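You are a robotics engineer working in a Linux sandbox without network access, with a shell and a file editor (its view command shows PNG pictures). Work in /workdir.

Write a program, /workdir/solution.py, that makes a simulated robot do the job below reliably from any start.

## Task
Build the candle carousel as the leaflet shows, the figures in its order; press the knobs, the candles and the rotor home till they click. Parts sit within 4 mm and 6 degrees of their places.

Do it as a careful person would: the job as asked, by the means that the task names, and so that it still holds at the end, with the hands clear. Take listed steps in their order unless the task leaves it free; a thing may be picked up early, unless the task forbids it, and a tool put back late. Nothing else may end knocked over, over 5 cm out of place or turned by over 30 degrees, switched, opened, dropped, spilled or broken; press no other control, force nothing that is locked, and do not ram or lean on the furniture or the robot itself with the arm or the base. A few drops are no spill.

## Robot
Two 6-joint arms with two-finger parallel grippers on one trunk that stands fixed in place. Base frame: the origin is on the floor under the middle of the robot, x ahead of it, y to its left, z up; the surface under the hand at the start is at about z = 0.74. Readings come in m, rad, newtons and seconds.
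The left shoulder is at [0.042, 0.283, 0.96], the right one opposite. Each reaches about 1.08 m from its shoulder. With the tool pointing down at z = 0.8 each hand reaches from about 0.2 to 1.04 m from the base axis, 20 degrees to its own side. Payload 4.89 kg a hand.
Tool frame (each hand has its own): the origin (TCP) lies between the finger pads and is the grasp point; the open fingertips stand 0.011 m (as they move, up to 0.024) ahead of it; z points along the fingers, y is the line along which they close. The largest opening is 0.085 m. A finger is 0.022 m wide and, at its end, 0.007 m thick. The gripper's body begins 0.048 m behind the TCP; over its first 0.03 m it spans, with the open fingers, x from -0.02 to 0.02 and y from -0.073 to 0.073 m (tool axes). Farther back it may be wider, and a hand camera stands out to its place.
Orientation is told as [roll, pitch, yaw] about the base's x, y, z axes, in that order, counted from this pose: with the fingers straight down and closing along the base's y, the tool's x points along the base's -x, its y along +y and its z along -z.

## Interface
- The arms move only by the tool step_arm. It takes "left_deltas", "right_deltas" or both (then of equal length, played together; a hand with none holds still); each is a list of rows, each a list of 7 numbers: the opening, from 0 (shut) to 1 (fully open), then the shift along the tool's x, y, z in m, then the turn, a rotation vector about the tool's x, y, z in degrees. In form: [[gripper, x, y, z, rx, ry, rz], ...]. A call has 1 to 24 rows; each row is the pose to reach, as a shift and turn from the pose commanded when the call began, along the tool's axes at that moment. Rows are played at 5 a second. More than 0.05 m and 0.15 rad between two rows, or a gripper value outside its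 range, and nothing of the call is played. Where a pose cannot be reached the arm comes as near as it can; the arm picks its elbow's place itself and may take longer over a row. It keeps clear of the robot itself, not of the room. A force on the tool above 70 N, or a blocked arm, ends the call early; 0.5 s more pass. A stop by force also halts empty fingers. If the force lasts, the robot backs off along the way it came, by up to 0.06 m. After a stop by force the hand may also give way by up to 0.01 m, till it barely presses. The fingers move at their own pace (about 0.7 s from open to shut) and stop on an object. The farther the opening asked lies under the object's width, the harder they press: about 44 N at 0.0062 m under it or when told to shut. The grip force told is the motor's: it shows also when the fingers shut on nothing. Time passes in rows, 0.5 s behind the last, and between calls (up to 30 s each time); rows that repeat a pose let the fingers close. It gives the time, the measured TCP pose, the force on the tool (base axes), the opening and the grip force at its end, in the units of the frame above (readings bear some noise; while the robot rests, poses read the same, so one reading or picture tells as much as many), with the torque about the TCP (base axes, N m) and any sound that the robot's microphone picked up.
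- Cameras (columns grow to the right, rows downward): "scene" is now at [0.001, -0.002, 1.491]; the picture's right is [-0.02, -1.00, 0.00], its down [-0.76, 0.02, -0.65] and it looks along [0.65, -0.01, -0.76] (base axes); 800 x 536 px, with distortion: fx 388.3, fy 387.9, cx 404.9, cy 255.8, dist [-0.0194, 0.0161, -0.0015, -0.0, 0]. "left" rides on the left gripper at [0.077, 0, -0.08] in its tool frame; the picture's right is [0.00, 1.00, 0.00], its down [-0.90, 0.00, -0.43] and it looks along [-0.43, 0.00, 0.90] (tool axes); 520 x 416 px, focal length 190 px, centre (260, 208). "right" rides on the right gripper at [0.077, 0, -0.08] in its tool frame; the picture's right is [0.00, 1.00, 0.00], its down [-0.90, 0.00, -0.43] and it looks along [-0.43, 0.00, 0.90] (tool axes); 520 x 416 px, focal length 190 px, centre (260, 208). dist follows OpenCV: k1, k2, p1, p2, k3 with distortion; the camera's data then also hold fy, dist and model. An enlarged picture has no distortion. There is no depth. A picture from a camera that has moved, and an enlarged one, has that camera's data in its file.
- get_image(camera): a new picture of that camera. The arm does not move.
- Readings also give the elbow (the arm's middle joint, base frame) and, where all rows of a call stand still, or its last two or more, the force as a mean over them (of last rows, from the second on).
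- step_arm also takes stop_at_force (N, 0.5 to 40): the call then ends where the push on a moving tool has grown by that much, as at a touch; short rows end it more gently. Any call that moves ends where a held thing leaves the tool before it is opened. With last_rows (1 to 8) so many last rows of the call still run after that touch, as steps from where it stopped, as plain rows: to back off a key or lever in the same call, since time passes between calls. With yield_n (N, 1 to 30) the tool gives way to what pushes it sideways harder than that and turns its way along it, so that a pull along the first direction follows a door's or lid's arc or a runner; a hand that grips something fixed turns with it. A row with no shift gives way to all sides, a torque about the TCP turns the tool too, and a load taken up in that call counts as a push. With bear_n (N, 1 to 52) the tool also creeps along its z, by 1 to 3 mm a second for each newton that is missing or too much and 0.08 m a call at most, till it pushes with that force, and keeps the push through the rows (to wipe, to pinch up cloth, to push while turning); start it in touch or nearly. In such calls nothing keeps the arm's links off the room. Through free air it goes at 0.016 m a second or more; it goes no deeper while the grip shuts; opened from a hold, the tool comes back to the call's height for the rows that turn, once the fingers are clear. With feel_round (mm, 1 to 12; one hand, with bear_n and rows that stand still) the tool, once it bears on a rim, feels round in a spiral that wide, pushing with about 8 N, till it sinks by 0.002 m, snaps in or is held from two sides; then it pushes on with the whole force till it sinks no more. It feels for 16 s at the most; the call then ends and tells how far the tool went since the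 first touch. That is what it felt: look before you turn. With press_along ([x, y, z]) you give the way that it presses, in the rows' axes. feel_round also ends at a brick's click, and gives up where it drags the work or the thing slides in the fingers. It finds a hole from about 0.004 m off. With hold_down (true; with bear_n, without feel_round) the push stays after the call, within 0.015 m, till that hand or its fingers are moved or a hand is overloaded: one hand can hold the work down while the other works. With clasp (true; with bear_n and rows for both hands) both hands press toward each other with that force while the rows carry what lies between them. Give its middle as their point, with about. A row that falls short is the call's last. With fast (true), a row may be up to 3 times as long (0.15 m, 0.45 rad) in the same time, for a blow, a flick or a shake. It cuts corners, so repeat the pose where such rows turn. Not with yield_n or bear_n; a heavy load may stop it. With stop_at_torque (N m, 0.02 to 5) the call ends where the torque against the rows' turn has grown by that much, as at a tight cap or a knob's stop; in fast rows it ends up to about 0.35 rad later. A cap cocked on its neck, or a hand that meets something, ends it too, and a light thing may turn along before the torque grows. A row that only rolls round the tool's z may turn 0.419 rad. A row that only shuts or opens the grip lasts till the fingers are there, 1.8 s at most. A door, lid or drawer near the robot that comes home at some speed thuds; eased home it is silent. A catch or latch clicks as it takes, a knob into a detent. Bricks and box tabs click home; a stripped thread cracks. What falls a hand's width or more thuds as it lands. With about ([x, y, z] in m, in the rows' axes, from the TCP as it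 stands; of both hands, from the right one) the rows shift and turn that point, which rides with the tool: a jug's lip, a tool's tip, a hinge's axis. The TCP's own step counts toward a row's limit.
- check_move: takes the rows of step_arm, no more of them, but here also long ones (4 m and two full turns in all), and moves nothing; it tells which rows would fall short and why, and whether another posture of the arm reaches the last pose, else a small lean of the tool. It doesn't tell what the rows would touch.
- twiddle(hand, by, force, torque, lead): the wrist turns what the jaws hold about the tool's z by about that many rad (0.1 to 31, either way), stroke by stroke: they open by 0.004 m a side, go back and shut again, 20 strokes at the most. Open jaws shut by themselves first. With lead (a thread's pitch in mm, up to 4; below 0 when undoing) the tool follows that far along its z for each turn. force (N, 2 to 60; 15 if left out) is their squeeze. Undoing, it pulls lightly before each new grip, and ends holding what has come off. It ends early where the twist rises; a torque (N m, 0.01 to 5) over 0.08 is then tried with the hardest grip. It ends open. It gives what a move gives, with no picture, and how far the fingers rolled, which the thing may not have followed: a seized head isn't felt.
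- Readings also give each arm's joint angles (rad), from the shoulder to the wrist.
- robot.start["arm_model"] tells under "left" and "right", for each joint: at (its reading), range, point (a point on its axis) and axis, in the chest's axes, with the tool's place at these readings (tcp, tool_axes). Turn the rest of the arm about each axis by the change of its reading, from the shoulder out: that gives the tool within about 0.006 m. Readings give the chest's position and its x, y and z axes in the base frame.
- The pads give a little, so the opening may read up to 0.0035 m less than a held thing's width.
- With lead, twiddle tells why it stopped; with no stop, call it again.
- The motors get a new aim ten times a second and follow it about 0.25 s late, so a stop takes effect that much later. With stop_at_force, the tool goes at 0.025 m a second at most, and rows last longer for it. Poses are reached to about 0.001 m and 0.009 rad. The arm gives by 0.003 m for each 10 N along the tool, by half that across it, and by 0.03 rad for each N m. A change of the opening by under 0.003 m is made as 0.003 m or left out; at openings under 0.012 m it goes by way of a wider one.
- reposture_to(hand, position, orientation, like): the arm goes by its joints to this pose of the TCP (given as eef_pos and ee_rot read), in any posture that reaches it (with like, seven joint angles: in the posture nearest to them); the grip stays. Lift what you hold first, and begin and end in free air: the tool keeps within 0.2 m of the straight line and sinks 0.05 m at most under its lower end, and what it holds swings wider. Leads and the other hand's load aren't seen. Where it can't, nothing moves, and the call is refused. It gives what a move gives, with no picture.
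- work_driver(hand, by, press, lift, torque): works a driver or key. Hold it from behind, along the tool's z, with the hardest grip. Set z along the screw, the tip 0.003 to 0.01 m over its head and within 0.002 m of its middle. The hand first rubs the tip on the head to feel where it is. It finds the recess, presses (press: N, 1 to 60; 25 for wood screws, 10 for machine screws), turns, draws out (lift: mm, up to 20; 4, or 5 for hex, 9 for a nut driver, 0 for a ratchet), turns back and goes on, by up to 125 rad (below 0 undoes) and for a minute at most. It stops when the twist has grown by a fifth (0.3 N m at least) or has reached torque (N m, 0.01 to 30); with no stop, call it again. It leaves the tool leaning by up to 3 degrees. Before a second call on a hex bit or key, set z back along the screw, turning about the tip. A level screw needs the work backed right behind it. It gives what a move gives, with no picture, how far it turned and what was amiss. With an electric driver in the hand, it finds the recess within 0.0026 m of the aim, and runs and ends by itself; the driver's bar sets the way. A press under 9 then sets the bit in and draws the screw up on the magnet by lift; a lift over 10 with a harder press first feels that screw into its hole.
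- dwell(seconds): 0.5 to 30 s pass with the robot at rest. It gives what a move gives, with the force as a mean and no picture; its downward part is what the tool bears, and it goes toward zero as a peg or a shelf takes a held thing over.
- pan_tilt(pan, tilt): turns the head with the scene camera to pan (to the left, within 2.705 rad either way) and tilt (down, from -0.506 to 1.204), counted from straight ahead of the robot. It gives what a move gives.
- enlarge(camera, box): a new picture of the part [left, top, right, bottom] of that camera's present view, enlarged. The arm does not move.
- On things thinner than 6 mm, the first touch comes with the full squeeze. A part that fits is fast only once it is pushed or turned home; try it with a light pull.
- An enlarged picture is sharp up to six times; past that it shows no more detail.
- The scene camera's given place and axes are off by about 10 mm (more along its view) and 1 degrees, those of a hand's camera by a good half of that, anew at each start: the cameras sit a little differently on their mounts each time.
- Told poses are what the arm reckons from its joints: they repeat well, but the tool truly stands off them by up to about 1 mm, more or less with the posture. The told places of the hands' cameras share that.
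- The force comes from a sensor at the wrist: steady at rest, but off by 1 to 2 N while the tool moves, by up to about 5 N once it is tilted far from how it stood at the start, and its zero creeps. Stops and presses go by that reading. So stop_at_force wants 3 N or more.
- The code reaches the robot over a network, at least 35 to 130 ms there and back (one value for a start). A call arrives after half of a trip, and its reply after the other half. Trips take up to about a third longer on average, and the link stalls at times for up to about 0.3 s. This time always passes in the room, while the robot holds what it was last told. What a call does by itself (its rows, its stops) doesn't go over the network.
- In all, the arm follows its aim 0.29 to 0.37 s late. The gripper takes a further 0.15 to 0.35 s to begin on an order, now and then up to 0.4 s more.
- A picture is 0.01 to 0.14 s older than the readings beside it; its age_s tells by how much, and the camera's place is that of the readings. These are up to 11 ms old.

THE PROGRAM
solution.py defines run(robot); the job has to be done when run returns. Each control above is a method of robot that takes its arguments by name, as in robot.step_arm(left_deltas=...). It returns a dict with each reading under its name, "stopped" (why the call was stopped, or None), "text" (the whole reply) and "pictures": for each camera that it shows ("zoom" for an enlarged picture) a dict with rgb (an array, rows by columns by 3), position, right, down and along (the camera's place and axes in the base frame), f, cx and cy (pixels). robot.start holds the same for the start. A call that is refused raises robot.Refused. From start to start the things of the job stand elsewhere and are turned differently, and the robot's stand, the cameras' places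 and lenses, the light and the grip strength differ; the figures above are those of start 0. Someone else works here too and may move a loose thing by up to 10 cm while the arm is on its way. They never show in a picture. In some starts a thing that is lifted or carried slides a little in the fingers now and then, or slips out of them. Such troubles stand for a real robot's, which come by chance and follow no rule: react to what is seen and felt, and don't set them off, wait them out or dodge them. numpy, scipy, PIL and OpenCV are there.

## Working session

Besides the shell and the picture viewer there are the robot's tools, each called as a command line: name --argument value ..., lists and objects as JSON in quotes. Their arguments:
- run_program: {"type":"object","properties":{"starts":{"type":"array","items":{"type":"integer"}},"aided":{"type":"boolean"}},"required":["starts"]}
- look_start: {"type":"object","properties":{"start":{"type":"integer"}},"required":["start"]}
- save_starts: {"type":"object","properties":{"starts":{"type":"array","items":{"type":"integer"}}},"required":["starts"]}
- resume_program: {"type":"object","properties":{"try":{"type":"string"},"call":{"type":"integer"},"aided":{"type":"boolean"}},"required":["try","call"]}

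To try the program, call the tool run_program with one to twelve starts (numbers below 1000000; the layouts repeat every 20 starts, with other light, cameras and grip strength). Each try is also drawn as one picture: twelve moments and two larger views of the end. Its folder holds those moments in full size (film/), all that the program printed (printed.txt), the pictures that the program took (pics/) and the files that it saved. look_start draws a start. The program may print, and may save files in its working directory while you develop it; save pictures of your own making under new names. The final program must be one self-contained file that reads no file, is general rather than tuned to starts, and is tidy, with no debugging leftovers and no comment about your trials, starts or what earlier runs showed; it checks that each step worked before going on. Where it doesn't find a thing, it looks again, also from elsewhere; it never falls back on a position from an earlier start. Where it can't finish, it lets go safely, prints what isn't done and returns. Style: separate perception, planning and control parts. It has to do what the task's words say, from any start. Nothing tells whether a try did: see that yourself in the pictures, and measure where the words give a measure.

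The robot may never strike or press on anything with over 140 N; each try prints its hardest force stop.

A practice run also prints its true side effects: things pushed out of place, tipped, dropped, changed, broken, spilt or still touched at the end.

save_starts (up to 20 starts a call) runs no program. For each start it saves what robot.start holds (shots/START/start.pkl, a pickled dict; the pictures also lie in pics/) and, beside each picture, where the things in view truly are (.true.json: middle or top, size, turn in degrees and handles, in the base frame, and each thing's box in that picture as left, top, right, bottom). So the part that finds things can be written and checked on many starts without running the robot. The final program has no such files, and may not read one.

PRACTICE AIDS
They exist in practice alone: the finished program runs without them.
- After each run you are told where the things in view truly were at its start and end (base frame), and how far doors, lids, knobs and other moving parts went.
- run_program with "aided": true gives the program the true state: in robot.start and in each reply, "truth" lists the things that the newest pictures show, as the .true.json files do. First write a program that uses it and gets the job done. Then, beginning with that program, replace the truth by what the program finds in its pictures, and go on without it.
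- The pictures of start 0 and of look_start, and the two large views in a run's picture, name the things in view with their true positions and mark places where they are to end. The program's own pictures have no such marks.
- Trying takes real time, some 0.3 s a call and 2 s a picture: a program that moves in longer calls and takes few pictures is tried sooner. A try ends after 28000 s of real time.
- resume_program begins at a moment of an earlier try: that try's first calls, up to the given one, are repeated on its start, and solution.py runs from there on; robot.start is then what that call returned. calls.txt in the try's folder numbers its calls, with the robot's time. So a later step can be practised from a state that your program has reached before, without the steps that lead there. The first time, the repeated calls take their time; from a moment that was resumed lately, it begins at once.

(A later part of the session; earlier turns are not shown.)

```bash
cd /workdir; cat src/scene.py
```

```text
from fallen import *
# ======================================================================================
# Perception, part 4: keeping track of the build, the loose parts and what a hand holds.
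# ======================================================================================

SEEN, MISSING = 0.5, 0.35
ROLLING_REACH = 0.25


def drift(kind, first, second):
    """How far a thing's ends (and its rim, unless it is round) lie apart in two poses."""
    ends = np.array([0 * UP, kind.height * UP] + [(kind.radius, 0, 0)] * bool(kind.symmetry))
    return np.linalg.norm(transform(first, ends) - transform(second, ends), axis=1).max()


def is_in_view(thing, views, others):
    return sum(len(view.outline(thing.kind, thing.pose, others)[0]) for view in views) >= 25


def measure_resting(part, views, others):
    """Measures a loose part from close by; a tall one may lean, and one that has fallen may be propped up."""
    pose, kind = part.pose, part.kind
    if kind is KNOB and lies(pose):
        starts = [nudged(pose, turns(pose, part.middle, UP * yaw)[0]) for yaw in np.arange(8) * np.pi / 4]
        part = max((sharpen(Thing(kind, start), views, 6 * MM, others) for start in starts), key=lambda seen: seen.quality)
    else:
        part = sharpen(part, views, 6 * MM, others)
    if lean_of(pose) > 3 * DEG:
        leans = [unit(np.cross(part.pose[:3, 2], UP)) * DEG] if kind is KNOB else np.eye(3)[:2] * 2 * DEG
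    else:
        leans = np.eye(3)[:2] * (0.5 if kind in (SPINDLE, POST, CANDLE) else 0.05) * DEG
    return fit(part, views, np.vstack([table_freedom(part, MM), turns(part.pose, part.middle, *leans)]), others=others)


def measure_seated(part, views, others, proud, sway):
    """Measures a built part, which may be turned and, if `proud`, not be down; a tall one's top may be `sway` off."""
    kind, pose, foot = part.kind, part.pose, part.pose[:3, 3]
    x, y, z = pose[:3, :3].T
    if kind in (SPINDLE, POST):
        swing = 2 * MM / kind.height
        sweeps = [(row, round(sway / (2 * MM))) for row in turns(pose, foot, x * swing, y * swing)]
        pose = best_aligned(kind, pose_grid(pose, *sweeps), views, 2 * MM, others, pull=3)[1]
    else:
        sweeps = zip(shifts(x * MM, y * MM, z * MM), (2, 2, 12 * proud))
        pose = best_aligned(kind, pose_grid(pose, *sweeps), views, MM, others, pull=3)[1]
    lean = {TURNTABLE: 2.0, BEARING: 0.1}.get(kind, 1.0) * DEG
    freedom = np.vstack([shifts(x * 0.5 * MM, y * 0.5 * MM, z * (0.5 if proud else 0.05) * MM),
                         turns(pose, pose[:3, 3], x * lean, y * lean, z * (3 if kind.symmetry else 0.01) * DEG)])
    return fit(Thing(kind, pose), views, freedom, slack=2.5 * MM, others=others)


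def measure_tipped(turntable, place, views, others):
    """Measures the turntable, which tips and turns at the lightest touch, most exactly at the peg at this place."""
    pose = turntable.pose
    pivot, outward = transform(pose, -UP * 12 * MM), unit(pose[:3, :3] @ (place * (1, 1, 0)))
    onward = np.cross(pose[:3, 2], outward)
    ways = np.vstack([turns(pose, pivot, onward * 0.7 * DEG, outward * 0.8 * DEG), shifts(outward * MM, onward * MM)])
    start = best_aligned(TURNTABLE, pose_grid(pose, *zip(ways, (10, 4, 2, 1))), views, 0.7 * MM, others, pull=10)[1]
    freedom = np.vstack([ways * [[5], [4], [1], [1]], shifts(UP * 0.3 * MM), turns(pose, pivot, pose[:3, 2] * 2 * DEG)])
    seen = fit(turntable, views, freedom, start, MM, others)
    peg = seen.pose @ upright(place)
    start = best_aligned(PEG, pose_grid(peg, (shifts(onward * 0.5 * MM)[0], 10)), views, 0.5 * MM, others, pull=10)[1]
    found = fit(Thing(PEG, peg), views, shifts(onward * 3 * MM, outward * 0.3 * MM, UP * 0.2 * MM), start, MM, others)
    if found.quality > SEEN:
        yaw = (found.pose - peg)[:3, 3] @ onward / np.hypot(*place[:2])
        seen.pose = seen.pose @ upright((0, 0, 0), yaw)
        seen.pose[:3, 3] += found.pose[:3, 3] - transform(seen.pose, place)
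    return seen


def settled_in_hand(part, grasp_point):
    """A part's pose in the tool's frame once the pads have turned it flush and centred it."""
    closing = part.pose[1, :3]
    if part.kind is CROSSBAR:
        flush = np.array([0, np.sign(closing[1]), 0])
    else:
        flush = unit(closing * ((0, 0, 1) if abs(closing[2]) > 0.7 else (1, 1, 0)))
    axes = part.pose[:3, :3] @ turn(np.cross(flush, closing))
    return make_pose(transform(part.pose, grasp_point) * (1, 0, 1) - axes @ grasp_point, axes)


def measure_gripped(load, view):
    """Measures a part (given in the tool's frame) that the pads have shut on, but not yet lifted."""
    part = Thing(load.kind, view.tool @ load.pose)
    x, y, z, pivot = view.tool[:3].T
    spin = 4 * DEG if part.kind.wheel else 0.2 * DEG
    freedom = np.vstack([shifts(np.cross(y, UP) * 0.5 * MM, y * 0.3 * MM, z * 0.3 * MM, UP * 0.2 * MM),
                         turns(part.pose, pivot, y * 0.2 * DEG, np.cross(y, UP) * 0.2 * DEG),
                         turns(part.pose, part.middle, UP * spin)])
    seen = fit(part, [view], freedom, slack=2 * MM)
    return Thing(load.kind, inverse(view.tool) @ seen.pose, seen.quality)


def measure_held(load, view):
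    """Measures a carried part (given in the tool's frame), which may have slid and swung between the pads."""
    part, (x, y, z, pivot) = Thing(load.kind, view.tool @ load.pose), view.tool[:3].T
    pivot = pivot + 12 * MM * z

    def refined(start, play):
        freedom = np.vstack([shifts(x * play, y * 0.1 * MM, z * play),
                             turns(start, pivot, x * 0.2 * DEG, y * play / 0.03, z * 0.2 * DEG)])
        return fit(part, [view], freedom, start)

    swing = np.clip(1.2 * MM / np.linalg.norm(part.cloud - pivot, axis=1).max(), 0.5 * DEG, 3 * DEG)
    sweeps = zip(np.vstack([shifts(x * MM, z * MM), turns(part.pose, pivot, y * swing)]), (8, 12, 8))
    still = refined(part.pose, 0.25 * MM)
    slid = refined(best_aligned(part.kind, pose_grid(part.pose, *sweeps), [view], 1.2 * MM, pull=5)[1], 2 * MM)
    seen = slid if slid.quality > still.quality + 0.15 else still
    if load.kind is CROSSBAR:
        seen = fit(seen, [view], turns(seen.pose, pivot, y * 2 * DEG))
    return Thing(load.kind, inverse(view.tool) @ seen.pose, seen.quality)


class Scene:
    """What is known of the table: the base, the parts built onto it (by step), the loose parts and the rest.

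    lost: parts where they were last known to be; headroom: how tall they may stand, till they have been looked for.
    """

    def __init__(self, base):
        self.base, self.floor = base, base.pose[2, 3]
        self.built, self.pressed, self.loose = {}, {}, []
        self.lost, self.headroom, self.reach = [], 0.0, ROLLING_REACH
        self.rack, self.stands = None, []
        self.clutter = self.places = np.zeros((0, 3))

    @property
    def open_steps(self):
        return [step for step in LEAFLET if step not in self.built or step.clicks and step not in self.pressed]

    @property
    def racked(self):
        return [part for part in self.loose if self.rack and not lies(part.pose)
                and RACK.hull.distance(transform(inverse(self.rack.pose), part.pose[:3, 3])) < 0]

    @property
    def things(self):
        return [self.base, *self.built.values(), *self.loose, *self.stands, *([self.rack] if self.rack else [])]

    @property
    def build_cloud(self):
        return np.vstack([thing.cloud for thing in (self.base, *self.built.values())])

    @property
    def wanted(self):
        """The kinds of the parts that are still to be built in, but whose place is not known."""
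        known = Counter(part.kind for part in self.loose)
        return list((Counter(step.kind for step in LEAFLET if step not in self.built) - known).elements())

    def near(self, point, reach, *besides):
        return [thing for thing in self.things if thing not in besides
                and np.linalg.norm((thing.middle - point)[:2]) < reach + thing.kind.radius]

    def obstacles(self, *besides, sway=True):
        """Points on everything; a free spindle counts with all the room that it may sway in, or else as upright."""
        things = [thing for thing in self.things if thing not in besides]
        if SPINDLE_STEP in self.built and CROSSBAR_STEP not in self.built:
            things = [thing for thing in things if sway or thing is not self.built[SPINDLE_STEP]]
            things.append(Thing(SWAY if sway else SPINDLE, self.seat(SPINDLE_STEP)))
        if all(step in self.built for step in FIGURE_STEPS):
            things.append(Thing(ROUND, self.built[TURNTABLE_STEP].pose))
        return cKDTree(np.vstack([self.clutter, *(thing.cloud for thing in things)]))

    # ---- the build

    def seat(self, step):
        """Where a step's part belongs, given how its host stands."""
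        host = self.built[step.host] if step.host else self.base
        seat = host.pose @ upright(np.array(step.place) * MM)
        return make_pose(seat[:3, 3], self.base.pose[:3, :3]) if step is SPINDLE_STEP else seat

    def move(self, host, pose):
        """Moves the base (host None) or a built part, with all that it carries."""
        thing = self.built[host] if host else self.base
        change = pose @ inverse(thing.pose)
        thing.pose = pose
        for step, part in self.built.items():
            if step.host is host:
                self.move(step, change @ part.pose)

    def undo(self, host):
        """Strikes a step from the built ones and gives its part; the parts that rest on it count as lost."""
        for step in [step for step in self.built if step.host is host]:
            self.lose(self.undo(step))
        self.pressed.pop(host, None)
        return self.built.pop(host)

    def measure_base(self, views):
        """Measures the base anew; tells whether it was found, or None if the views do not show its place."""
        views = [view for view in views if view.shows(view.project(self.base.cloud)).mean() > 0.5]
        if not views:
            return None
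        seen = sharpen(self.base, views, 4 * MM, self.near(self.base.middle, 0.15, self.base))
        if seen.quality > SEEN:
            self.move(None, seen.pose)
        return bool(seen.quality > SEEN)

    def measure_built(self, step, views, proud=False):
        """Measures a built part anew; tells whether it was found, or None if the views leave that open."""
        part, sway = self.built[step], (28 if step is SPINDLE_STEP else 8 if proud else 2) * MM
        others = self.near(self.base.middle, 0.15, part)
        if step is SPINDLE_STEP and CROSSBAR_STEP in self.built:
            self.move(step, self.seat(step))
            sway = 2 * MM
        if not is_in_view(part, views, others):
            return None
        if part.kind.wheel:
            self.move(step, self.turned(step, views, others))
        seen = measure_seated(part, views, others, proud, sway)
        if seen.quality > SEEN:
            self.move(step, seen.pose)
        return True if seen.quality > SEEN else False if seen.quality < MISSING else None

    def measure_peg(self, step, views):
        """Measures the turntable for a figure's step; gives how high that peg is tipped, or None if it is not seen."""
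        turntable, place = self.built[TURNTABLE_STEP], np.array(step.place) * MM
        seen = measure_tipped(turntable, place, views, self.near(turntable.middle, 0.15, turntable))
        if seen.quality < MISSING:
            return None
        self.move(TURNTABLE_STEP, seen.pose)
        return seen.pose[2, :2] @ place[:2]

    def turned(self, step, views, others):
        """The turntable's or the rotor's pose after it may have turned by itself; figures tell by how much."""
        part = self.built[step]
        figures = [figure for figure in self.built if figure.host is step]
        if not figures:
            return nearest_turn(Thing(part.kind, aligned(part.kind, part.pose, views, 3 * MM, others, False)), part.pose)
        poses = np.array([part.pose @ upright((0, 0, 0), yaw) for yaw in np.arange(0, 360, 2) * DEG])
        scores = sum(colour_scores(figure.kind, poses @ upright(np.array(figure.place) * MM), views) for figure in figures)
        return poses[ndimage.gaussian_filter1d(scores, 3, mode="wrap").argmax()]

    def is_home(self, step):
        """Whether a built part is down on its seat and stands straight on it."""
        error = inverse(self.seat(step)) @ self.built[step].pose
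        return np.hypot(*error[:2, 3]) < 3 * MM and abs(error[2, 3]) < 2.5 * MM and lean_of(error) < 7 * DEG

    def find_base(self, views):
        """Finds the base anew after it has been moved; tells whether it did."""
        base = find_part(BASE, views, self.floor, False, others=self.stands, tries=2)
        if base:
            self.move(None, nearest_turn(base, self.base.pose))
        return bool(base)

    def review_build(self, views):
        """Measures all built parts anew; those that are not home count as loose, or as lost if they are not seen."""
        for step in LEAFLET:
            found = self.measure_built(step, views, proud=True) if step in self.built else None
            if found and self.is_home(step):
                self.settle(step)
            elif found is False:
                self.lose(self.undo(step))
            elif found and not self.pressed.get(step):
                self.loose.append(self.undo(step))

    def settle(self, step):
        """Takes a part that is home to be exactly as high as its seat."""
        seat, pose = self.seat(step), self.built[step].pose
        self.move(step, shifted(pose, -seat[:3, 2] * (inverse(seat) @ pose)[2, 3]))

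    # ---- the table

    @staticmethod
    def mask(views, things):
        for view in views:
            view.mask(things)

    def mask_alike(self, views, kind):
        self.mask(views, [thing for thing in self.things if thing.kind.colour == kind.colour])

    def lose(self, part):
        self.lost.append(part)
        self.headroom = max(self.headroom, RACK.height + part.kind.length)

    def take_stock(self, views):
        """Brings everything on the table up to date, from views that cover it; gives the lost parts that it found."""
        grid, on_table = table_top(views, self.floor)
        self.stands = find_stands(views, grid, on_table)
        self.mask(views, [self.base, *self.built.values(), *self.stands])
        self.find_rack(views)
        there = [part for part in self.loose if part.quality and part in self.racked or self.is_still_there(part, views)]
        self.lost, self.loose = self.lost + [part for part in self.loose if part not in there], list(there)
        for kind in sorted(self.wanted, key=lambda kind: -kind.length):
            self.loose += filter(None, [self.search(kind, views)])
        self.mask(views, self.things)
        self.places = grid[::4, ::4][ndimage.binary_erosion(on_table, iterations=24)[::4, ::4]]
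        clutter = find_clutter(views, grid, on_table)
        known = cKDTree(np.vstack([thing.cloud[:, :2] for thing in (self.base, *self.built.values(), *self.loose)]))
        self.clutter, self.headroom = clutter[known.query(clutter[:, :2])[0] > 10 * MM], 0.0
        return [part for part in self.loose if part not in there and self.last_seen(part.kind)]

    def last_seen(self, kind):
        return [part for part in self.lost if part.kind is kind]

    def search(self, kind, views):
        """Looks for a part all over the table, or, if one of its kind was lost, for a fallen one around there."""
        lost, area = self.last_seen(kind), WORK_AREA
        if lost:
            places = np.array([part.middle[:2] for part in lost])
            area = np.clip([places.min(axis=0) - self.reach, places.max(axis=0) + self.reach], *WORK_AREA)
        self.mask(views, self.things)
        resting = find_part(kind, views, self.floor, kind is KNOB, area, self.stands)
        if resting and not lost:
            return resting
        self.mask_alike(views, kind)
        hints = [part.pose for part in lost if all(drift(kind, part.pose, thing.pose) > 10 * MM for thing in self.things)]
        fallen = find_fallen(kind, views, self.floor, area, self.things, hints)
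        return max(filter(None, (resting, fallen)), key=lambda part: merit(part, views), default=None)

    def confirm(self, part, views):
        """Measures a part that has fallen or may have rolled, in close views; it is lost if they do not show it."""
        if views:
            self.loose.remove(part)
            self.mask_alike(views, part.kind)
            self.loose[:0] = filter(None, [best_way_round(part, views, self.things)])
            self.lost += [part] * (part.kind in self.wanted)

    def close_search(self):
        """Forgets where the parts were lost that have been found; the others will be looked for farther off."""
        self.lost = [part for part in self.lost if part.kind in self.wanted]
        self.reach = self.reach + 0.15 if self.lost else ROLLING_REACH

    def is_still_there(self, thing, views):
        return sharpen(thing, views, 3 * MM, self.near(thing.middle, 0.2, thing)).quality > 0.6

    def find_rack(self, views):
        if self.rack and self.is_still_there(self.rack, views):
            return
        rack = find_part(RACK, views, self.floor, False, others=self.stands, tries=2)
        if rack and self.rack:
            for part in self.racked:
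                part.pose = rack.pose @ inverse(self.rack.pose) @ part.pose
        elif rack:
            self.loose += [Thing(kind, rack.pose @ upright(np.r_[place, RACK_FLOOR] * MM))
                           for kind in (SPINDLE, POST, CANDLE) for place in RACK_PLACES[kind.name]]
        self.rack = rack or self.rack
```

```bash
cd /workdir; awk '/STEP 8 crossbar/{f=1} f' runs/027_start25/full.txt | head -110 | cut -c1-190
```

```text
[713] STEP 8 crossbar 
[713]  plan crossbar right pick 90/-0/-4 place 90/-0/0 cost 1.3 
[718]   fit#300 sharpen crossbar q0.94 [ 0.5  0.9 -1.3  0.   0.  -0.3]
[718]   fit#301 measure_resting crossbar q0.94 [ 0.   0.  -0.1 -0.   0.  -0. ]
[722]   fit#302 take crossbar q0.84 [-0.3  0.3  0.3  0.  -0.   0.1]
[722]   fit#303 take crossbar q0.91 [-0.   0.2 -0.2 -0.   0.   0.1]
[724]   fit#304 measure_gripped crossbar q0.78 [ 0.3 -0.2  0.3 -0.  -0.  -0.2]
[731]   fit#305 sharpen base q0.96 [ 0.4  0.1  0.4  0.  -0.  -0. ]
[731]   fit#306 measure_seated spindle q0.90 [ 0.1 -0.1  0.   0.1 -0.4  0. ]
[731]   fit#307 measure_seated post q0.89 [-0.5 -0.2 -0.  -1.2 -0.3 -0. ]
[731]   fit#308 measure_seated post q0.78 [-0.4  0.4  0.  -0.1 -0.4 -0. ]
[733]   fit#309 refined crossbar q0.81 [ 0.1 -0.   0.  -0.  -0.  -0. ]
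[733]   fit#310 refined crossbar q0.81 [ 0.  -0.   0.1 -0.1 -0.  -0. ]
[733]   fit#311 measure_held crossbar q0.81 [ 0. -0.  0. -0. -0. -0.]
[738]   sink True F [ 0.1 -0.1 -0.5] part [  5.2  13.7 194.7]
[745]   sink True F [-0.1  0.3  2.7] part [  1.5   1.4 166.2]
[750]   sink False F [0.  0.5 9.7] part [ -0.1   0.7 166.3]
[752]   fit#312 refined crossbar q0.73 [ 0.   0.3 -0.   0.5  0.   0.1]
[752]   fit#313 refined crossbar q0.89 [0.  0.4 0.6 2.2 0.  0.1]
[752]   fit#314 measure_held crossbar q0.89 [-0.  0. -0.  0.  0. -0.]
[758]   sink True F [-0.2  0.   3.7] part [ -0.    1.1 161.1]
[759]   play 5 6 False F [ 0.2 -0.1  0.4] w24.1 err [1.  0.1 0.1] part [ -0.1   0.9 156.3]
Trouble: the crossbar does not go down.
[769]   fit#315 sharpen base q0.92 [-0.5  0.2 -0.5  0.   0.   0.1]
[769]   fit#316 measure_seated turntable q0.94 [ 0.8 -0.   1.   0.8  3.4 -1.4]
[769]   home turntable [ -0.4  -0.5   0.9   2.5  -0.2 -74.9]
[769]   fit#317 measure_seated gnome q0.85 [ 0.8  0.4  0.3  1.2 -0.5  0. ]
[769]   home gnome [ 0.5 -0.   0.3  1.   0.6 -0. ]
[769]   fit#318 measure_seated snowman q0.84 [ 0.2 -0.8  0.5  0.6  0.6  0. ]
[769]   home snowman [ 1.4 -1.   0.5  0.7  0.4  0. ]
[769]   fit#319 measure_seated post q0.86 [ 0.4  0.4 -0.2  1.1  0.4  0. ]
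[769]   home post [-0.1 -0.  -0.2 -0.1 -0.2 14.9]
[769]   fit#320 measure_seated post q0.80 [-0.1 -0.5  0.1 -0.1  0.2  0. ]
[769]   home post [  -0.5   -0.     0.1    0.1    0.1 -120.1]
[769]  recovered; loose:  ['crossbar']
[769] STEP 8 crossbar 
[776]   fit#321 sharpen base q0.97 [ 0.5  0.3  0.4  0.   0.  -0.1]
[776]   fit#322 measure_seated spindle q0.92 [-0.3  0.4 -0.   1.6  3.7  0. ]
[776]   fit#323 measure_seated post q0.86 [ 0.1 -0.3  0.  -0.2  0.  -0. ]
[776]   fit#324 measure_seated post q0.89 [-0.  -0.1 -0.   0.6  0.2 -0. ]
[778]   fit#325 refined crossbar q0.41 [-0.  -0.  -0.1 -0.1  0.  -0. ]
[778]   fit#326 refined crossbar q0.68 [ 0.  -2.   2.2 -4.7 -0.1  0. ]
[778]   fit#327 measure_held crossbar q0.68 [ 0. -0.  0. -0. -0.  0.]
Trouble: the crossbar slid in the fingers.
[787]   fit#328 sharpen base q0.91 [-0.4 -0.2 -0.2 -0.  -0.   0.1]
[787]   fit#329 measure_seated turntable q0.95 [-1.2  0.2 -0.1 -0.5 -3.2  0.4]
[787]   home turntable [  0.1   0.6  -0.1  -0.9  -1.  -68.5]
[787]   fit#330 measure_seated gnome q0.87 [-0.7  3.3  1.7 -0.5 -0.7 -0. ]
[787]   NOT HOME gnome [ 2.   3.   1.7  0.2  0.4 -0. ]
[787]   UNDO gnome
[787]   fit#331 measure_seated snowman q0.87 [ 2.4 -1.1  0.6 -0.3  0.5 -0. ]
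[787]   NOT HOME snowman [ 2.7 -3.3  0.5  0.8  1.   0. ]
[787]   UNDO snowman
[787]   fit#332 measure_seated post q0.86 [-0.2  0.2  0.   0.2 -0.1  0. ]
[787]   home post [-0.2  0.1  0.  -0.2 -0.2 14.9]
[787]   fit#333 measure_seated post q0.83 [ 0.2  0.   0.2 -0.6 -0.3  0. ]
[787]   home post [  -0.5   -0.2    0.2    0.     0.1 -120.1]
[787]  recovered; loose:  ['crossbar']
[787] STEP 3 gnome 
[790]   fit#334 refined crossbar q0.53 [-0.4  0.2 -0.   0.1  0.3 -0. ]
[790]   fit#335 refined crossbar q0.94 [-2.1  1.3 -3.2 -2.3 -4.  -0.1]
[790]   fit#336 measure_held crossbar q0.94 [ 0. -0. -0. -0. -0. -0.]
[793]   play 8 4 False F [0.1 0.8 0.4] w24.1 err [-0.2 -0.1  0. ] part [213.2 221.4   0.5]
[796]  plan gnome right pick 6/37/0 place 0/37/0 cost 0.8 
[800]   fit#337 sharpen gnome q0.89 [ 1.7 -1.2 -1.2  0.   0.   0. ]
[800]   fit#338 measure_resting gnome q0.91 [ 0. -0. -0. -0.  0.  0.]
[803]   fit#339 take gnome q0.95 [ 0.5  0.1 -0.  -0.   0.  -0. ]
[803]   fit#340 take gnome q0.89 [-0.   0.1  0.  -0.   0.  -0. ]
[805]   fit#341 measure_gripped gnome q0.94 [ 0.3 -0.2  0.2 -0.  -0.  -0. ]
[812]   fit#342 sharpen base q0.92 [ 0.1  0.  -0.1  0.  -0.  -0.1]
[812]   fit#343 measure_seated spindle q0.83 [ 0.2 -0.1  0.   1.3  5.1 -0. ]
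[812]   fit#344 measure_seated turntable q0.78 [-0.8 -0.1  0.  -0.4  0.6  2.9]
[814]   fit#345 refined gnome q0.95 [ 0.1 -0.   0.  -0.   0.   0. ]
[814]   fit#346 refined gnome q0.94 [ 0.2 -0.  -0.1 -0.   0.8  0. ]
[815]   fit#347 measure_tipped turntable q0.79 [-0.1  0.   0.3 -0.   0.6  0. ]
[815]   fit#348 measure_tipped peg q0.92 [ 0.4 -0.1 -0.   0.  -0.  -0. ]
[815]   peg tipped 2.7 fig out/on/up [ 0.2 -0.1 14.1] lean 4.4 z 45.7
[817]   fit#349 measure_tipped turntable q0.74 [-0.7  0.2  0.   0.1 -0.1 -0.1]
[817]   fit#350 measure_tipped peg q1.00 [ 0.2 -0.   0.2  0.  -0.  -0. ]
[817]   peg tipped 2.7 fig out/on/up [ 0.2 -0.   5.4] lean 4.4 z 45.9
[819]   fit#351 measure_tipped turntable q0.74 [ 0.1  0.1 -0.1 -0.  -0.2 -0.1]
[819]   fit#352 measure_tipped peg q1.00 [ 0.3 -0.   0.2  0.  -0.  -0. ]
[819]   peg tipped 2.6 fig out/on/up [ 1.2 -0.1  2.3] lean 4.2 z 46.0
[820]   sink True F [ 0.2 -1.2 -0.4] part [-0.9 34.9 65.7]
[821]   fit#353 measure_tipped turntable q0.80 [-0.5 -0.2 -0.1 -0.1  0.7  0.1]
[821]   fit#354 measure_tipped peg q1.00 [-0. -0. -0. -0. -0.  0.]
[821]   peg tipped 3.0 fig out/on/up [0.9 0.1 0.8] lean 4.9 z 45.9
[822]   sink True F [ 0.  -0.9  0. ] part [-0.9 34.7 64.7]
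[823]   fit#355 measure_tipped turntable q0.77 [ 0.1 -0.2 -0.   0.1 -0.8 -0.1]
[823]   fit#356 measure_tipped peg q1.00 [ 0.3 -0.   0.2 -0.  -0.  -0. ]
[823]   peg tipped 2.5 fig out/on/up [ 0.8 -0.1  0.1] lean 4.1 z 46.1
[824]   sink True F [-0.2 -1.2  0. ] part [-0.7 34.8 63.7]
[825]   fit#357 measure_tipped turntable q0.79 [-0.1  0.2 -0.2  0.  -0.3 -0.1]
[825]   fit#358 measure_tipped peg q0.96 [ 0.3 -0.   0.2  0.  -0.   0. ]
[825]   peg tipped 2.3 fig out/on/up [ 0.9 -0.1 -0.7] lean 3.8 z 46.2
[826]   sink True F [-0.3 -1.4 -0.1] part [-0.7 34.8 61.8]
[827]   fit#359 measure_tipped turntable q0.78 [-0.5  0.1 -0.2  0.1  0.1 -0.1]
[827]   fit#360 measure_tipped peg q0.71 [ 0.2 -0.   0.1  0.  -0.   0. ]
[827]   peg tipped 2.3 fig out/on/up [ 0.5  0.  -2.6] lean 3.8 z 46.1
[828]   sink True F [ 0.2 -1.6 -0.4] part [-0.6 36.  60.9]
[829]   fit#361 measure_tipped turntable q0.79 [-0.8  0.  -0.3 -0.1 -0.3  0.1]
[829]   fit#362 measure_tipped peg q0.99 [ 0. -0. -0.  0. -0.  0.]
[829]   peg tipped 2.1 fig out/on/up [ 0.7 -0.1 -3. ] lean 3.5 z 45.8
[830]   sink True F [ 0.2 -0.8 -0.3] part [-0.7 35.9 59.7]
[831]   fit#363 measure_tipped turntable q0.75 [ 0.3 -0.4 -0.2  0.7 -0.7  0.2]
[831]   fit#364 measure_tipped peg q0.45 [-0.1 -2.3 -0.1  0.  -0.   0. ]
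[831]   peg tipped 1.7 fig out/on/up [ 0.7 -0.6 -3.6] lean 3.1 z 45.6
[832]   sink True F [ 0.4 -1.  -0.1] part [-0.7 35.8 58.7]
[833]   fit#365 measure_tipped turntable q0.80 [ 0.1  0.  -0.1  0.1  0.3  0.5]
[833]   fit#366 measure_tipped peg q0.00 [ 0.  0.  0.  0. -0.  0.]
```

```bash
cd /workdir; awk '/\[1056\]  plan crossbar/{f=1} f' runs/027_start29/full.txt | head -90 | cut -c1-190; cat src/parts.py src/leaflet.py
```

```text
[1056]  plan crossbar right pick -85/-0/0 place -94/0/-0 cost 0.6 
[1061]   fit#381 sharpen crossbar q0.96 [ 0.  -0.   0.2  0.   0.  -0. ]
[1061]   fit#382 measure_resting crossbar q0.96 [-0.  -0.   0.1  0.   0.   0. ]
[1064]   fit#383 take crossbar q0.90 [-0.1 -0.  -0.   0.   0.   0. ]
[1064]   fit#384 take crossbar q0.93 [-0.1 -0.   0.1  0.   0.   0. ]
[1066]   fit#385 measure_gripped crossbar q0.91 [-0.2  0.5  0.1  0.1  0.   0. ]
[1073]   fit#386 sharpen base q0.98 [-0.1 -0.2 -0.1 -0.   0.   0.1]
[1073]   fit#387 measure_seated spindle q0.89 [ 0.1 -0.4  0.  -0.1 -0.  -0. ]
[1073]   fit#388 measure_seated post q0.82 [ 0.4 -0.5  0.  -0.2 -0.1 -0. ]
[1073]   fit#389 measure_seated post q0.87 [-0.   0.3 -0.   1.4 -0.4 -0. ]
[1075]   fit#390 refined crossbar q0.93 [ 0.   0.  -0.2 -0.1  0.  -0. ]
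[1075]   fit#391 refined crossbar q0.94 [ 0.   0.  -0.5 -0.8  0.1 -0. ]
[1075]   fit#392 measure_held crossbar q0.94 [-0. -0. -0. -0.  0.  0.]
[1082]   sink True F [-0.1 -0.5 -0.6] part [  9.4  11.1 194.1]
[1089]   sink True F [-0.6 -1.2 -0.5] part [ -0.1   1.2 166. ]
[1095]   sink True F [-0.7 -0.6  3.2] part [ -4.2   0.7 159.1]
[1096]   play 4 6 False F [-0.2  1.3  1.3] w24.1 err [0.2 1.1 0.1] part [ -1.9   0.3 157.5]
Trouble: the crossbar does not go down.
[1105]   fit#393 sharpen base q0.95 [-0.   0.1  0.1 -0.  -0.  -0. ]
[1105]   fit#394 measure_seated turntable q0.90 [-0.  -0.8  0.8  3.6  0.5  0.9]
[1105]   home turntable [  -0.1    1.     0.7   -1.2   -4.5 -122.8]
[1105]   fit#395 measure_seated gnome q0.95 [ 0.   5.   0.7  0.   0.5 -0. ]
[1105]   NOT HOME gnome [ 2.7  4.2  0.7  0.4  1.  -0. ]
[1105]   UNDO gnome
[1105]   fit#396 measure_seated snowman q0.77 [-0.9 -3.3  6.6 -0.6 -0.6 -0. ]
[1105]   NOT HOME snowman [-1.9 -2.3  6.6 -0.5  0.1  0. ]
[1105]   UNDO snowman
[1105]   fit#397 measure_seated fir q0.94 [ 0.5  0.1 -8.9  0.2  0.4  0. ]
[1105]   NOT HOME fir [ 0.1 -0.  -8.9  0.4  0.9 -0. ]
[1105]   UNDO fir
[1105]   fit#398 measure_seated post q0.86 [-0.1  0.9 -0.2  0.1  0.   0. ]
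[1105]   home post [   0.3   -0.1   -0.2   -0.1   -0.2 -120.1]
[1105]   fit#399 measure_seated post q0.86 [ 0.1 -0.4  0.2 -1.5  0.6 -0. ]
[1105]   home post [-0.3 -0.4  0.2 -0.1  0.1 -0.3]
[1105]  recovered; loose:  ['crossbar']
[1105] STEP 3 gnome 
[1107]   fit#400 refined crossbar q0.63 [-0.2 -0.  -0.2 -0.  -0.3  0.1]
[1107]   fit#401 refined crossbar q0.98 [ 0.7  0.  -0.1  0.  -7.   0. ]
[1107]   fit#402 measure_held crossbar q0.98 [ 0.  0. -0.  0. -0. -0.]
[1110]   play 7 4 False F [-0.1 -0.4  0.9] w24.1 err [ 0.  -0.4  0. ] part [187.9 242.9   0.9]
[1113]  plan gnome right pick 8/28/-0 place 11/29/-0 cost 0.8 
[1117]   fit#403 sharpen gnome q0.93 [-0.2  0.2  0.5  0.   0.   0. ]
[1117]   fit#404 measure_resting gnome q0.93 [-0.  0. -0.  0.  0. -0.]
[1120]   fit#405 take gnome q0.97 [ 0.2  0.1 -0.1  0.  -0.  -0. ]
[1120]   fit#406 take gnome q0.94 [-0.  0.  0.  0. -0. -0.]
[1122]   fit#407 measure_gripped gnome q0.96 [-0.3 -0.3 -0.3  0.2  0.   0. ]
[1129]   fit#408 sharpen base q0.94 [-0.1  0.   0.4  0.   0.   0. ]
[1129]   fit#409 measure_seated spindle q0.38 [-0.   0.5 -0.  10.7  2.3  0.4]
[1129]   fit#410 measure_seated turntable q0.28 [-0.4 -0.4 -0.   0.   1.  -0.1]
Trouble: the turntable is not where it was put.
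[1137]   fit#411 sharpen base q0.90 [ 0.2 -0.1 -0.5 -0.  -0.  -0. ]
[1137]   fit#412 measure_seated spindle q0.34 [ 0.3  0.3  0.2 -1.3  1.  -0.1]
[1137]   UNDO spindle
[1137]   UNDO turntable
[1137]   fit#413 measure_seated post q0.86 [-0.2 -0.  -0.  -0.   0.1 -0. ]
[1137]   home post [   0.3    0.1   -0.     0.    -0.  -120.1]
[1137]   fit#414 measure_seated post q0.86 [ 0.1 -0.1  0.3 -0.   0.  -0. ]
[1137]   home post [-0.4 -0.5  0.3 -0.1  0.2 -0.3]
[1137]  recovered; loose:  ['spindle', 'turntable', 'gnome']
[1137] STEP 1 spindle 
[1139]   fit#415 refined gnome q0.98 [-0.  -0.  -0.1  0.2  0.2  0. ]
[1139]   fit#416 refined gnome q0.99 [-0.  -0.2  0.1  1.   0.4  0. ]
[1142]   play 7 4 False F [1.1 0.8 2.1] w23.5 err [ 0.4 -0.1  0. ] part [-113.6  261.8    0.5]
Trouble: no spindle was found.
Not done: spindle, turntable, gnome, snowman, fir, crossbar, knob, knob, candle, candle, candle, candle, rotor.
END t=1865 open ['spindle', 'turntable', 'gnome', 'snowman', 'fir', 'crossbar', 'knob', 'knob', 'candle', 'candle', 'candle', 'candle', 'rotor']
from shapes import *
# ======================================================================================
# The kit: shapes and colours of its parts (mm, origin under the middle of the foot).
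# ======================================================================================


@dataclass(eq=False)
class Kind:
    """A sort of thing.

    marks: (colour, points in mm); margins: (colour, points that lack it); symmetry: how often it repeats
    in a turn, 0 if it is round; wheel: round as a whole, so that only details show how it is turned;
    telltale: where the two ends look alike, the height of the spot that marks the top and the radius around it.
    """
    name: str
    solids: list
    marks: list
    margins: tuple = ()
    symmetry: int = 0
    wheel: bool = False
    telltale: tuple = ()

    def __post_init__(self):
        self.cloud = np.vstack([solid.surface(max(4 * MM, solid.reach / 25)) for solid in self.solids])
        self.radius = np.hypot(*self.cloud[:, :2].T).max()
        self.height = self.cloud[:, 2].max()
        self.middle = UP * self.height / 2
        self.length = max(self.height, 2 * self.radius)
        self.hull = Block(self.cloud.min(axis=0) / MM, self.cloud.max(axis=0) / MM)
        self.colour, self.core = (self.marks[0][0], self.marks[0][1].mean(axis=0) * MM) if self.marks else ("white", None)


def circle(radius, height, count=8, phase=0.0):
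    angle = phase + np.arange(count) * 2 * np.pi / count
    return np.c_[radius * np.cos(angle), radius * np.sin(angle), np.full(count, float(height))]


def column(radius, *heights):
    return np.vstack([circle(radius, height, 6) for height in heights])


def patch(xs, ys, height):
    return np.array([(x, y, height) for x in xs for y in ys], float)


def tube(outer, inner, low, high, at=(0, 0)):
    return Lathe([(outer, low), (outer, high)], [(outer, high), (inner, high)], (inner, low, high), at)


def blade(angle):
    pitch = about_z(angle) @ turn([BLADE_PITCH, 0, 0])
    corners = np.array([(13, -4.2, 0), (70, -16, 0), (76, 0, 0), (70, 16, 0), (13, 4.2, 0)]) * MM
    return Vane(corners @ pitch.T + UP * 12 * MM, 1.5 * MM)


BLADE_PITCH = 28 * DEG
SOCKET_PLACES = np.array([(74, 0), (-74, 0)])
CUP_PLACES = np.array([(52.7, 62.8), (-52.7, 62.8), (-52.7, -62.8), (52.7, -62.8)])
PEG_PLACES = circle(36, 0, 3, 30 * DEG)[:, :2]
RACK_FLOOR = 5
RACK_PLACES = {"spindle": [(0, 0)], "post": [(-69, 0), (69, 0)],
               "candle": [(-69, 51.5), (-23, 51.5), (23, 51.5), (69, 51.5)]}

BASE = Kind(
    "base",
    [Lathe([(99.8, 0), (99.8, 14.7), (96, 18.4)], [(96, 18.4)]), tube(14.45, 10.95, 18.4, 24.5),
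     *(tube(11.3, 6.3, 18.4, 31.8, place) for place in SOCKET_PLACES),
     *(tube(10.8, 7.65, 18.4, 31.1, place) for place in CUP_PLACES)],
    [("walnut", np.vstack([circle(35, 18), circle(58, 18, 12), circle(94, 18, 16)]))],
    ("walnut", circle(116, 10, 16)), symmetry=2, wheel=True)
BEARING = Kind(
    "bearing",
    [Lathe([(9, 0), (10, 1), (10, 17), (9, 18)], [(4.85, 18)], (4.0, 5, 18))],
    [("white", column(6.5, 6, 15))], ("white", np.vstack([circle(17, 9), circle(4, 34, 4)])), telltale=(18, 7))
SPINDLE = Kind(
    "spindle",
    [Lathe([(1.2, 0), (3, 2), (3, 174), (2, 175)], [(2, 175)]), Lathe([(8, 15), (8, 21)], [(8, 21)])],
    [("brass", circle(5.5, 18)), ("white", column(1, 45, 70, 95, 120, 145, 168)[::3])], ("brass", circle(15, 18)))
TURNTABLE = Kind(
    "turntable",
    [Lathe([(51.9, 0), (51.9, 5.2), (51.3, 6)], [(51.3, 6)]), tube(8.8, 3.8, 6, 24),
     *(Lathe([(2.9, 6), (2.9, 15), (2, 16)], [(2, 16)], at=place) for place in PEG_PLACES)],
    [("pale", np.vstack([circle(25, 6), circle(46, 6, 16)]))], ("pale", circle(61, 3, 16)), symmetry=3, wheel=True)
PEG = Kind("peg", [Lathe([(2.9, 0), (2.9, 9), (2, 10)], [(2.9, 0), (2, 10)])], [])
GNOME = Kind(
    "gnome",
    [Lathe([(10.8, 0), (11.9, 1), (11.8, 12.5), (8, 28), (6.3, 30), (7.4, 32), (7.5, 36.5), (5.8, 40), (0.9, 52)],
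           [(6.3, 30), (5.8, 40)])],
    [("red", np.vstack([column(8, 5, 14), column(1.5, 44)]))], ("red", circle(19, 10)))
SNOWMAN = Kind(
    "snowman",
    [Lathe([(10.2, 0), (12, 3), (12, 15), (7.4, 22.7), (9, 27.3), (8.8, 32), (7, 37), (8.9, 37), (8.9, 38.6),
            (6, 38.6), (6, 47)], [(6, 47)])],
    [("white", column(9, 5, 12)), ("black", column(3, 43))], ("white", circle(19, 10)))
FIR = Kind(
    "fir",
    [Lathe([(11, 0), (11.9, 1), (11.9, 11.2), (8.4, 21.2), (10.4, 21.9), (5.6, 34.4), (7.4, 34.9), (0.9, 52)])],
    [("green", np.vstack([column(8, 5, 14), column(3, 28), column(1.5, 42)]))], ("green", circle(19, 10)))
POST = Kind(
    "post",
    [Lathe([(5, 0), (6, 1), (6, 14), (7.8, 14), (8.9, 19.5), (6.9, 26), (8.3, 47), (8.1, 75), (7.8, 98), (6.6, 115),
            (8.4, 123), (7.4, 126), (3.95, 126), (3.95, 147), (3, 148)], [(3, 148)])],
    [("beech", np.vstack([column(3, 5, 35, 60, 85, 118), column(1, 143)]))],
    ("beech", np.vstack([circle(15, 35), circle(15, 110), circle(3, -8, 4), circle(3, 156, 4)])))
CROSSBAR = Kind(
    "crossbar",
    [Block((-88, -12, 0), (88, 12, 10)),
     *(Lathe([(radius, 9.9), (radius, 10)], [(radius, 10)], at=(x, 0))
       for x, radius in ((-74, 4.8), (0, 4.4), (74, 4.8)))],
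    [("walnut", patch((-83, -55, -20, 20, 55, 83), (-7, 7), 8))],
    ("walnut", np.vstack([patch((-70, -25, 25, 70), (-22, 22), 5), patch((-97, 97), (-5, 5), 5)])), symmetry=2)
KNOB = Kind(
    "knob",
    [Lathe([(8, 0), (9, 1), (9, 15), (6.5, 20), (2, 25)], [(4.5, 0)], (4, 0, 13))],
    [("red", np.vstack([column(6, 4, 13), column(1.5, 21)]))],
    ("red", np.vstack([circle(15, 8), circle(12, 23), circle(4, -7, 4), circle(3, 32, 4)])))
CANDLE = Kind(
    "candle",
    [Lathe([(6, 0), (7, 1), (7, 63), (4, 66)], [(4, 66)])],
    [("red", column(3.5, 5, 22, 40, 59))],
    ("red", np.vstack([circle(14, 22), circle(14, 52), circle(3, -7, 4), circle(3, 74, 4)])), telltale=(70, 3))
ROTOR = Kind(
    "rotor",
    [Lathe([(13, 0), (14, 1), (14, 20), (7.9, 22), (7.9, 38), (4, 42)], [(14, 20), (4, 42), (3.6, 0)], (3.4, 0, 15)),
     *(blade(k * np.pi / 4) for k in range(8))],
    [("walnut", np.vstack([column(9, 18), column(4, 34)]))], ("walnut", circle(30, 14, 16)), symmetry=8, wheel=True)
RACK = Kind(
    "rack",
    [Block((-90, -20, 0), (90, 72, 20))],
    [("pale", patch((-82, -45, 0, 45, 82), (-13, 25, 66), 20)),
     ("red", np.array([(x, y, z) for x, y in RACK_PLACES["candle"] for z in (35, 60)]))],
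    ("pale", np.vstack([patch((-60, 0, 60), (-32, 84), 10), patch((-102, 102), (0, 50), 10)])), symmetry=1)

# The room that the spindle may lean into as long as no crossbar holds it, and that which the figures go round in.
SWAY = Kind("sway", [Lathe([(5, 30), (19, 175)])], [])
ROUND = Kind("round", [Lathe([(48, 6), (48, 21), (45, 44), (42, 53), (37, 58)])], [])

# A leaflet stand: a plate, and a sheet that leans back along x from the plate's front edge.
STAND_PLATE = Block((-95, -210, 0), (95, 210, 3))
STAND_SHEET = Block((-2, -210, 0), (2, 210, 299), make_pose((-95 * MM, 0, 4 * MM), turn([0, 30 * DEG, 0])))
STAND = Kind("leaflet stand", [STAND_PLATE, STAND_SHEET], [], symmetry=1)

CAMERA_PLACE = np.array([0.077, 0, -0.08])
CAMERA_BLOCKS = [Block((63, -17, -118), (102, 17, -80)), Block((30, -7, -128), (70, 7, -100))]


def finger_reach(opening):
    """How far the fingertips stand ahead of the TCP: they swing on 57 mm links."""
    sine = (opening / 2 - 5.3 * MM) / (57.15 * MM)
    return 24 * MM - 57.15 * MM * (0.9957 - np.sqrt(1 - sine ** 2))


@functools.lru_cache(64)
def hand_blocks(opening):
    """The gripper as (block, wanted extra room) in the tool frame."""
    half, tip = opening / 2 / MM, finger_reach(opening) / MM
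    knuckle = 66 + 7 * opening / 0.085
    blocks = [(Block((-20, -41, -96), (20, 41, -47)), 3 * MM),
              (Block((-55, -17, -120), (-30, 17, -79)), 4 * MM),
              *((block, 5 * MM) for block in CAMERA_BLOCKS)]
    for side in (-1, 1):
        blocks += [(Block((-11, side * half, tip - 38), (11, side * (half + 7.5), tip)), 0.0),
                   (Block((-11, side * (half + 6), tip - 42), (11, side * (half + 13.5), tip - 6)), 0.0),
                   (Block((-18, side * (half + 1), -60), (18, side * (half + 37), tip - 41)), 2 * MM),
                   (Block((-15, side * 30, -96), (15, side * knuckle, tip - 66)), 3 * MM)]
    return blocks
from parts import *
# ======================================================================================
# The leaflet's steps, in their order.
# ======================================================================================


@dataclass(eq=False)
class Step:
    """One part going onto its host (an earlier step; None for the base).

    place: where its foot ends in the host's frame, and depth: how far it slides to get there (mm).
    """
    kind: Kind
    host: "Step"
    place: tuple
    depth: float
    clicks: bool = False


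BEARING_STEP = Step(BEARING, None, (0, 0, 18.4), 6.1)
SPINDLE_STEP = Step(SPINDLE, BEARING_STEP, (0, 0, 5), 13)
TURNTABLE_STEP = Step(TURNTABLE, SPINDLE_STEP, (0, 0, 22), 153)
FIGURE_STEPS = [Step(kind, TURNTABLE_STEP, (*PEG_PLACES[peg], 6), 10) for kind, peg in ((GNOME, 1), (SNOWMAN, 0), (FIR, 2))]
POST_STEPS = [Step(POST, None, (*place, 18.4), 13.4) for place in SOCKET_PLACES]
CROSSBAR_STEP = Step(CROSSBAR, None, (0, 0, 144.4), 22)
KNOB_STEPS = [Step(KNOB, post, (0, 0, 136), 12, clicks=True) for post in POST_STEPS]
CANDLE_STEPS = [Step(CANDLE, None, (*place, 18.4), 12.7, clicks=True) for place in CUP_PLACES]
ROTOR_STEP = Step(ROTOR, SPINDLE_STEP, (0, 0, 163), 12, clicks=True)

LEAFLET = [BEARING_STEP, SPINDLE_STEP, TURNTABLE_STEP, *FIGURE_STEPS, *POST_STEPS, CROSSBAR_STEP,
           *KNOB_STEPS, *CANDLE_STEPS, ROTOR_STEP]
```

```bash
cd /workdir; cat tmp/lg.py; cat src/arm.py
```

```text
import sys,os; os.environ['OMP_NUM_THREADS']='1'; os.environ['OPENBLAS_NUM_THREADS']='1'
sys.path.insert(0,'/workdir/src')
from planner import *
import pickle,time,glob,json
np.set_printoptions(precision=2,suppress=True,linewidth=190)
KINDS={k.name:k for k in list(globals().values()) if isinstance(k,Kind)}
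def rundir(s): return sorted(glob.glob('/workdir/runs/%s*'%s))[-1] if not os.path.isdir('/workdir/runs/'+s) else '/workdir/runs/'+s
def getlog(s): d=rundir(s); L=pickle.load(open(d+'/log.pkl','rb')); L['dir']=d; return L
def picfile(d,n):
    f=glob.glob(d+'/pics/%03d_*.png'%n); return f[0] if f else None
def picture(L,n): return cv2.imdecode(L['pics'][n],1) if 'pics' in L else cv2.imread(sorted(glob.glob(L['dir']+'/pics/*_zoom.png'))[[e[0] for e in L['log'] if e[1]=='enlarge'].index(n)])
def mkview(L,r,cam=None):
    if cam is None:
        cam=Camera.__new__(Camera); cam.mount=r['mount']; cam.correction=r['corr'].copy(); cam.table_tone=r['tone']
    v=View(dict(r['pic'],rgb=picture(L,r['n'])[...,::-1].copy()),cam,r['opening'],r['load'] and Thing(KINDS[r['load'][0]],r['load'][1])); v.n=r['n']; return v
def getfit(L,i):
    F=L['fits'][i]; return F,[mkview(L,r) for r in F['views']],Thing(KINDS[F['kind']],F['pose'],F['q']),[Thing(KINDS[k],p) for k,p in F['others']]
def overlay(v,things,scale=1,others=(),text=''):
    im=cv2.resize(v.rgb[...,::-1],None,fx=scale,fy=scale,interpolation=cv2.INTER_CUBIC).copy()
    for t in things:
        P,T=v.outline(t.kind,t.pose,others)
        if not len(P): continue
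        W=transform(t.pose,P); uv=v.project(W); _,g,c=v.match(W,T@t.pose[:3,:3].T,2)
        for p,ok in zip(uv,(c>.5)&(abs(g)<1.3)): cv2.circle(im,tuple(np.round(((p+.5)*scale-.5)*8).astype(int)),8,(0,255,0) if ok else (255,0,255),-1,cv2.LINE_AA,3)
    cv2.putText(im,text,(4,16),0,.5,(255,255,0),2)
    return im
def sheet(ims,cols,f='/workdir/tmp/a.png'):
    h=max(i.shape[0] for i in ims); w=max(i.shape[1] for i in ims); M=np.zeros((-(-len(ims)//cols)*h,min(cols,len(ims))*w,3),np.uint8)
    for k,i in enumerate(ims): M[k//cols*h:k//cols*h+i.shape[0],k%cols*w:k%cols*w+i.shape[1]]=i
    cv2.imwrite(f,M)
def vec(T): return np.r_[T[:3,3]*1000,turn_vector(T[:3,:3])/DEG]
def dvec(a,b): return np.r_[(b[:3,3]-a[:3,3])*1000,turn_vector(b[:3,:3]@a[:3,:3].T)/DEG]
if __name__=='__main__' and len(sys.argv)>2 and sys.argv[0].endswith('lg.py'):
    L=getlog(sys.argv[1]); ims=[]
    for a in sys.argv[2:]:
        i,*w=a.split(':'); F,V,t,o=getfit(L,int(i))
        for k,v in enumerate(V):
            if not w or str(k) in w[0]: ims.append(overlay(v,[t],1,o,'#%s %s %s q%.2f n%d'%(i,F['who'],F['kind'],F['q'],v.n)))
    sheet(ims,3 if len(ims)!=4 else 2)
from planner import *
# ======================================================================================
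# Control, part 1: one arm.
# ======================================================================================

FULL_OPENING = 0.085
ROWS_PER_CALL = 24
SIDE_GIVE = 0.2 * MM


class Trouble(Exception):
    """Something did not go as planned, so that the step has to be tried anew; `part` is a loose part to look for."""

    def __init__(self, message, part=None):
        super().__init__(message)
        self.part = part


class Slip(Trouble):
    """A part has left the fingers."""


class Arm:
    """Plays paths, keeps track of the commanded pose (`aim`) and of what it holds, and takes pictures."""

    def __init__(self, robot, name):
        self.robot, self.name = robot, name
        self.clicked, self.bias, self.pictures = False, np.zeros(3), 0
        self.read(robot.start)
        self.aim, self.opening = self.pose, FULL_OPENING
        self.kinematics = Kinematics(robot.start["arm_model"][name], np.array(robot.start["chest position"]))
        self.camera = Camera(robot.start["pictures"][name], self.pose)
        self.load = self.load_width = self.taken_from = None
        self.parked, self.failed_at = False, []

    @property
    def effort(self):
        return 0.3 * self.parked

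    @property
    def carried(self):
        """The load where it is now."""
        return Thing(self.load.kind, self.pose @ self.load.pose)

    def read(self, reply):
        axes = Rotation.from_euler("xyz", reply[f"{self.name}_ee_rot"]).as_matrix() @ tool_axes(0)
        self.pose = make_pose(reply[f"{self.name}_eef_pos"] + self.bias, axes)
        self.force = np.array(reply[f"{self.name}_wrist_force"])
        self.width = reply[f"{self.name}_width"]
        for sound in re.findall(r"snap|click|pop", str(reply.get("heard"))):
            self.clicked = sound != "pop"

    def deltas(self, poses):
        steps = [inverse(self.aim) @ pose for pose in poses]
        rows = [[self.opening / FULL_OPENING, *step[:3, 3], *turn_vector(step[:3, :3]) / DEG] for step in steps]
        return {f"{self.name}_deltas": np.array(rows).tolist()}

    def play(self, poses, **options):
        """Plays one row for each pose; tells whether all of them ran."""
        for first in range(0, len(poses), ROWS_PER_CALL):
            chunk = poses[first:first + ROWS_PER_CALL]
            try:
                reply = self.robot.step_arm(**self.deltas(chunk), **options)
            except self.robot.Refused as refusal:
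                raise Trouble(f"a move was refused ({refusal})") from refusal
            self.read(reply)
            felt = reply["stopped"] and "as much as was asked" in reply["stopped"]
            self.aim = self.got_to(chunk[-1]) if felt else self.pose if reply["stopped"] else chunk[-1]
            if self.load and (self.width < 0.45 * self.load_width or "left the tool" in str(reply["stopped"])):
                part, self.load = self.carried, None
                raise Slip(f"the {part.kind.name} slipped out of the fingers", part)
            if reply["stopped"]:
                return False
        return True

    def got_to(self, end):
        """The pose on the way from the aim to `end` that the tool has come to."""
        run = (end - self.aim)[:3, 3]
        return between(self.aim, end, (self.pose - self.aim)[:3, 3] @ run / max(run @ run, 1e-12))

    def move(self, *corners, stride=0.04):
        """Moves through free air and comes to rest."""
        arrived = self.play(rows_along([self.aim, *corners], stride) + [corners[-1]])
        miss = np.linalg.norm((self.pose - self.aim)[:3, 3])
        self.aim = between(self.aim, self.pose, 0.25 if miss < 2 * MM else 1.0)
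        if not arrived or miss > 5 * MM:
            raise Trouble("the arm did not arrive")

    def feel(self, goal, stride, force):
        """Moves straight toward a pose till something pushes back; tells whether it got there."""
        before, way = self.force, unit((goal - self.aim)[:3, 3])
        arrived = self.play(rows_along([self.aim, goal], stride, stride / 0.1), stop_at_force=force)
        return arrived and (before - self.force) @ way < force / 2

    def steady(self, goal, point):
        """Nudges the tool so that a point that rides with it comes nearer to where the goal has it."""
        for _ in range(2):
            miss = transform(goal, point) - transform(self.pose, point)
            if np.hypot(*miss[:2]) > 0.45 * MM:
                self.play([shifted(self.aim, 0.8 * miss * (1, 1, 0.5))])

    def sink(self, way, limit):
        """Goes this far in small steps, giving way to side forces; tells whether it did so against less than `limit`."""
        before, end, along = self.force, self.pose[:3, 3] + way, unit(way)
        for _ in range(12):
            push = self.force - before
            if -push @ along > limit:
                break
            if (end - self.pose[:3, 3]) @ along < 0.7 * MM:
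                return True
            side = push - (push @ along) * along
            self.play([shifted(self.aim, along * min(1.5 * MM, way @ along) + side * SIDE_GIVE * (np.linalg.norm(side) > 1))])
        return False

    def set_fingers(self, opening):
        self.opening = opening
        self.play([self.aim])

    def view(self, box, through_load=False):
        """An enlarged picture. The told places of tool and camera differ by a fixed bias, which is averaged out here."""
        picture = self.robot.enlarge(camera=self.name, box=box)["pictures"]["zoom"]
        view = View(picture, self.camera, self.width, None if through_load else self.load)
        self.pictures += 1
        change = (view.tool - self.pose)[:3, 3] / self.pictures
        self.bias, self.pose, self.aim = self.bias + change, shifted(self.pose, change), shifted(self.aim, change)
        return view

    def look_at(self, points, room, through_load=False):
        return self.view(self.camera.box_around(self.pose, points, room), through_load)
```

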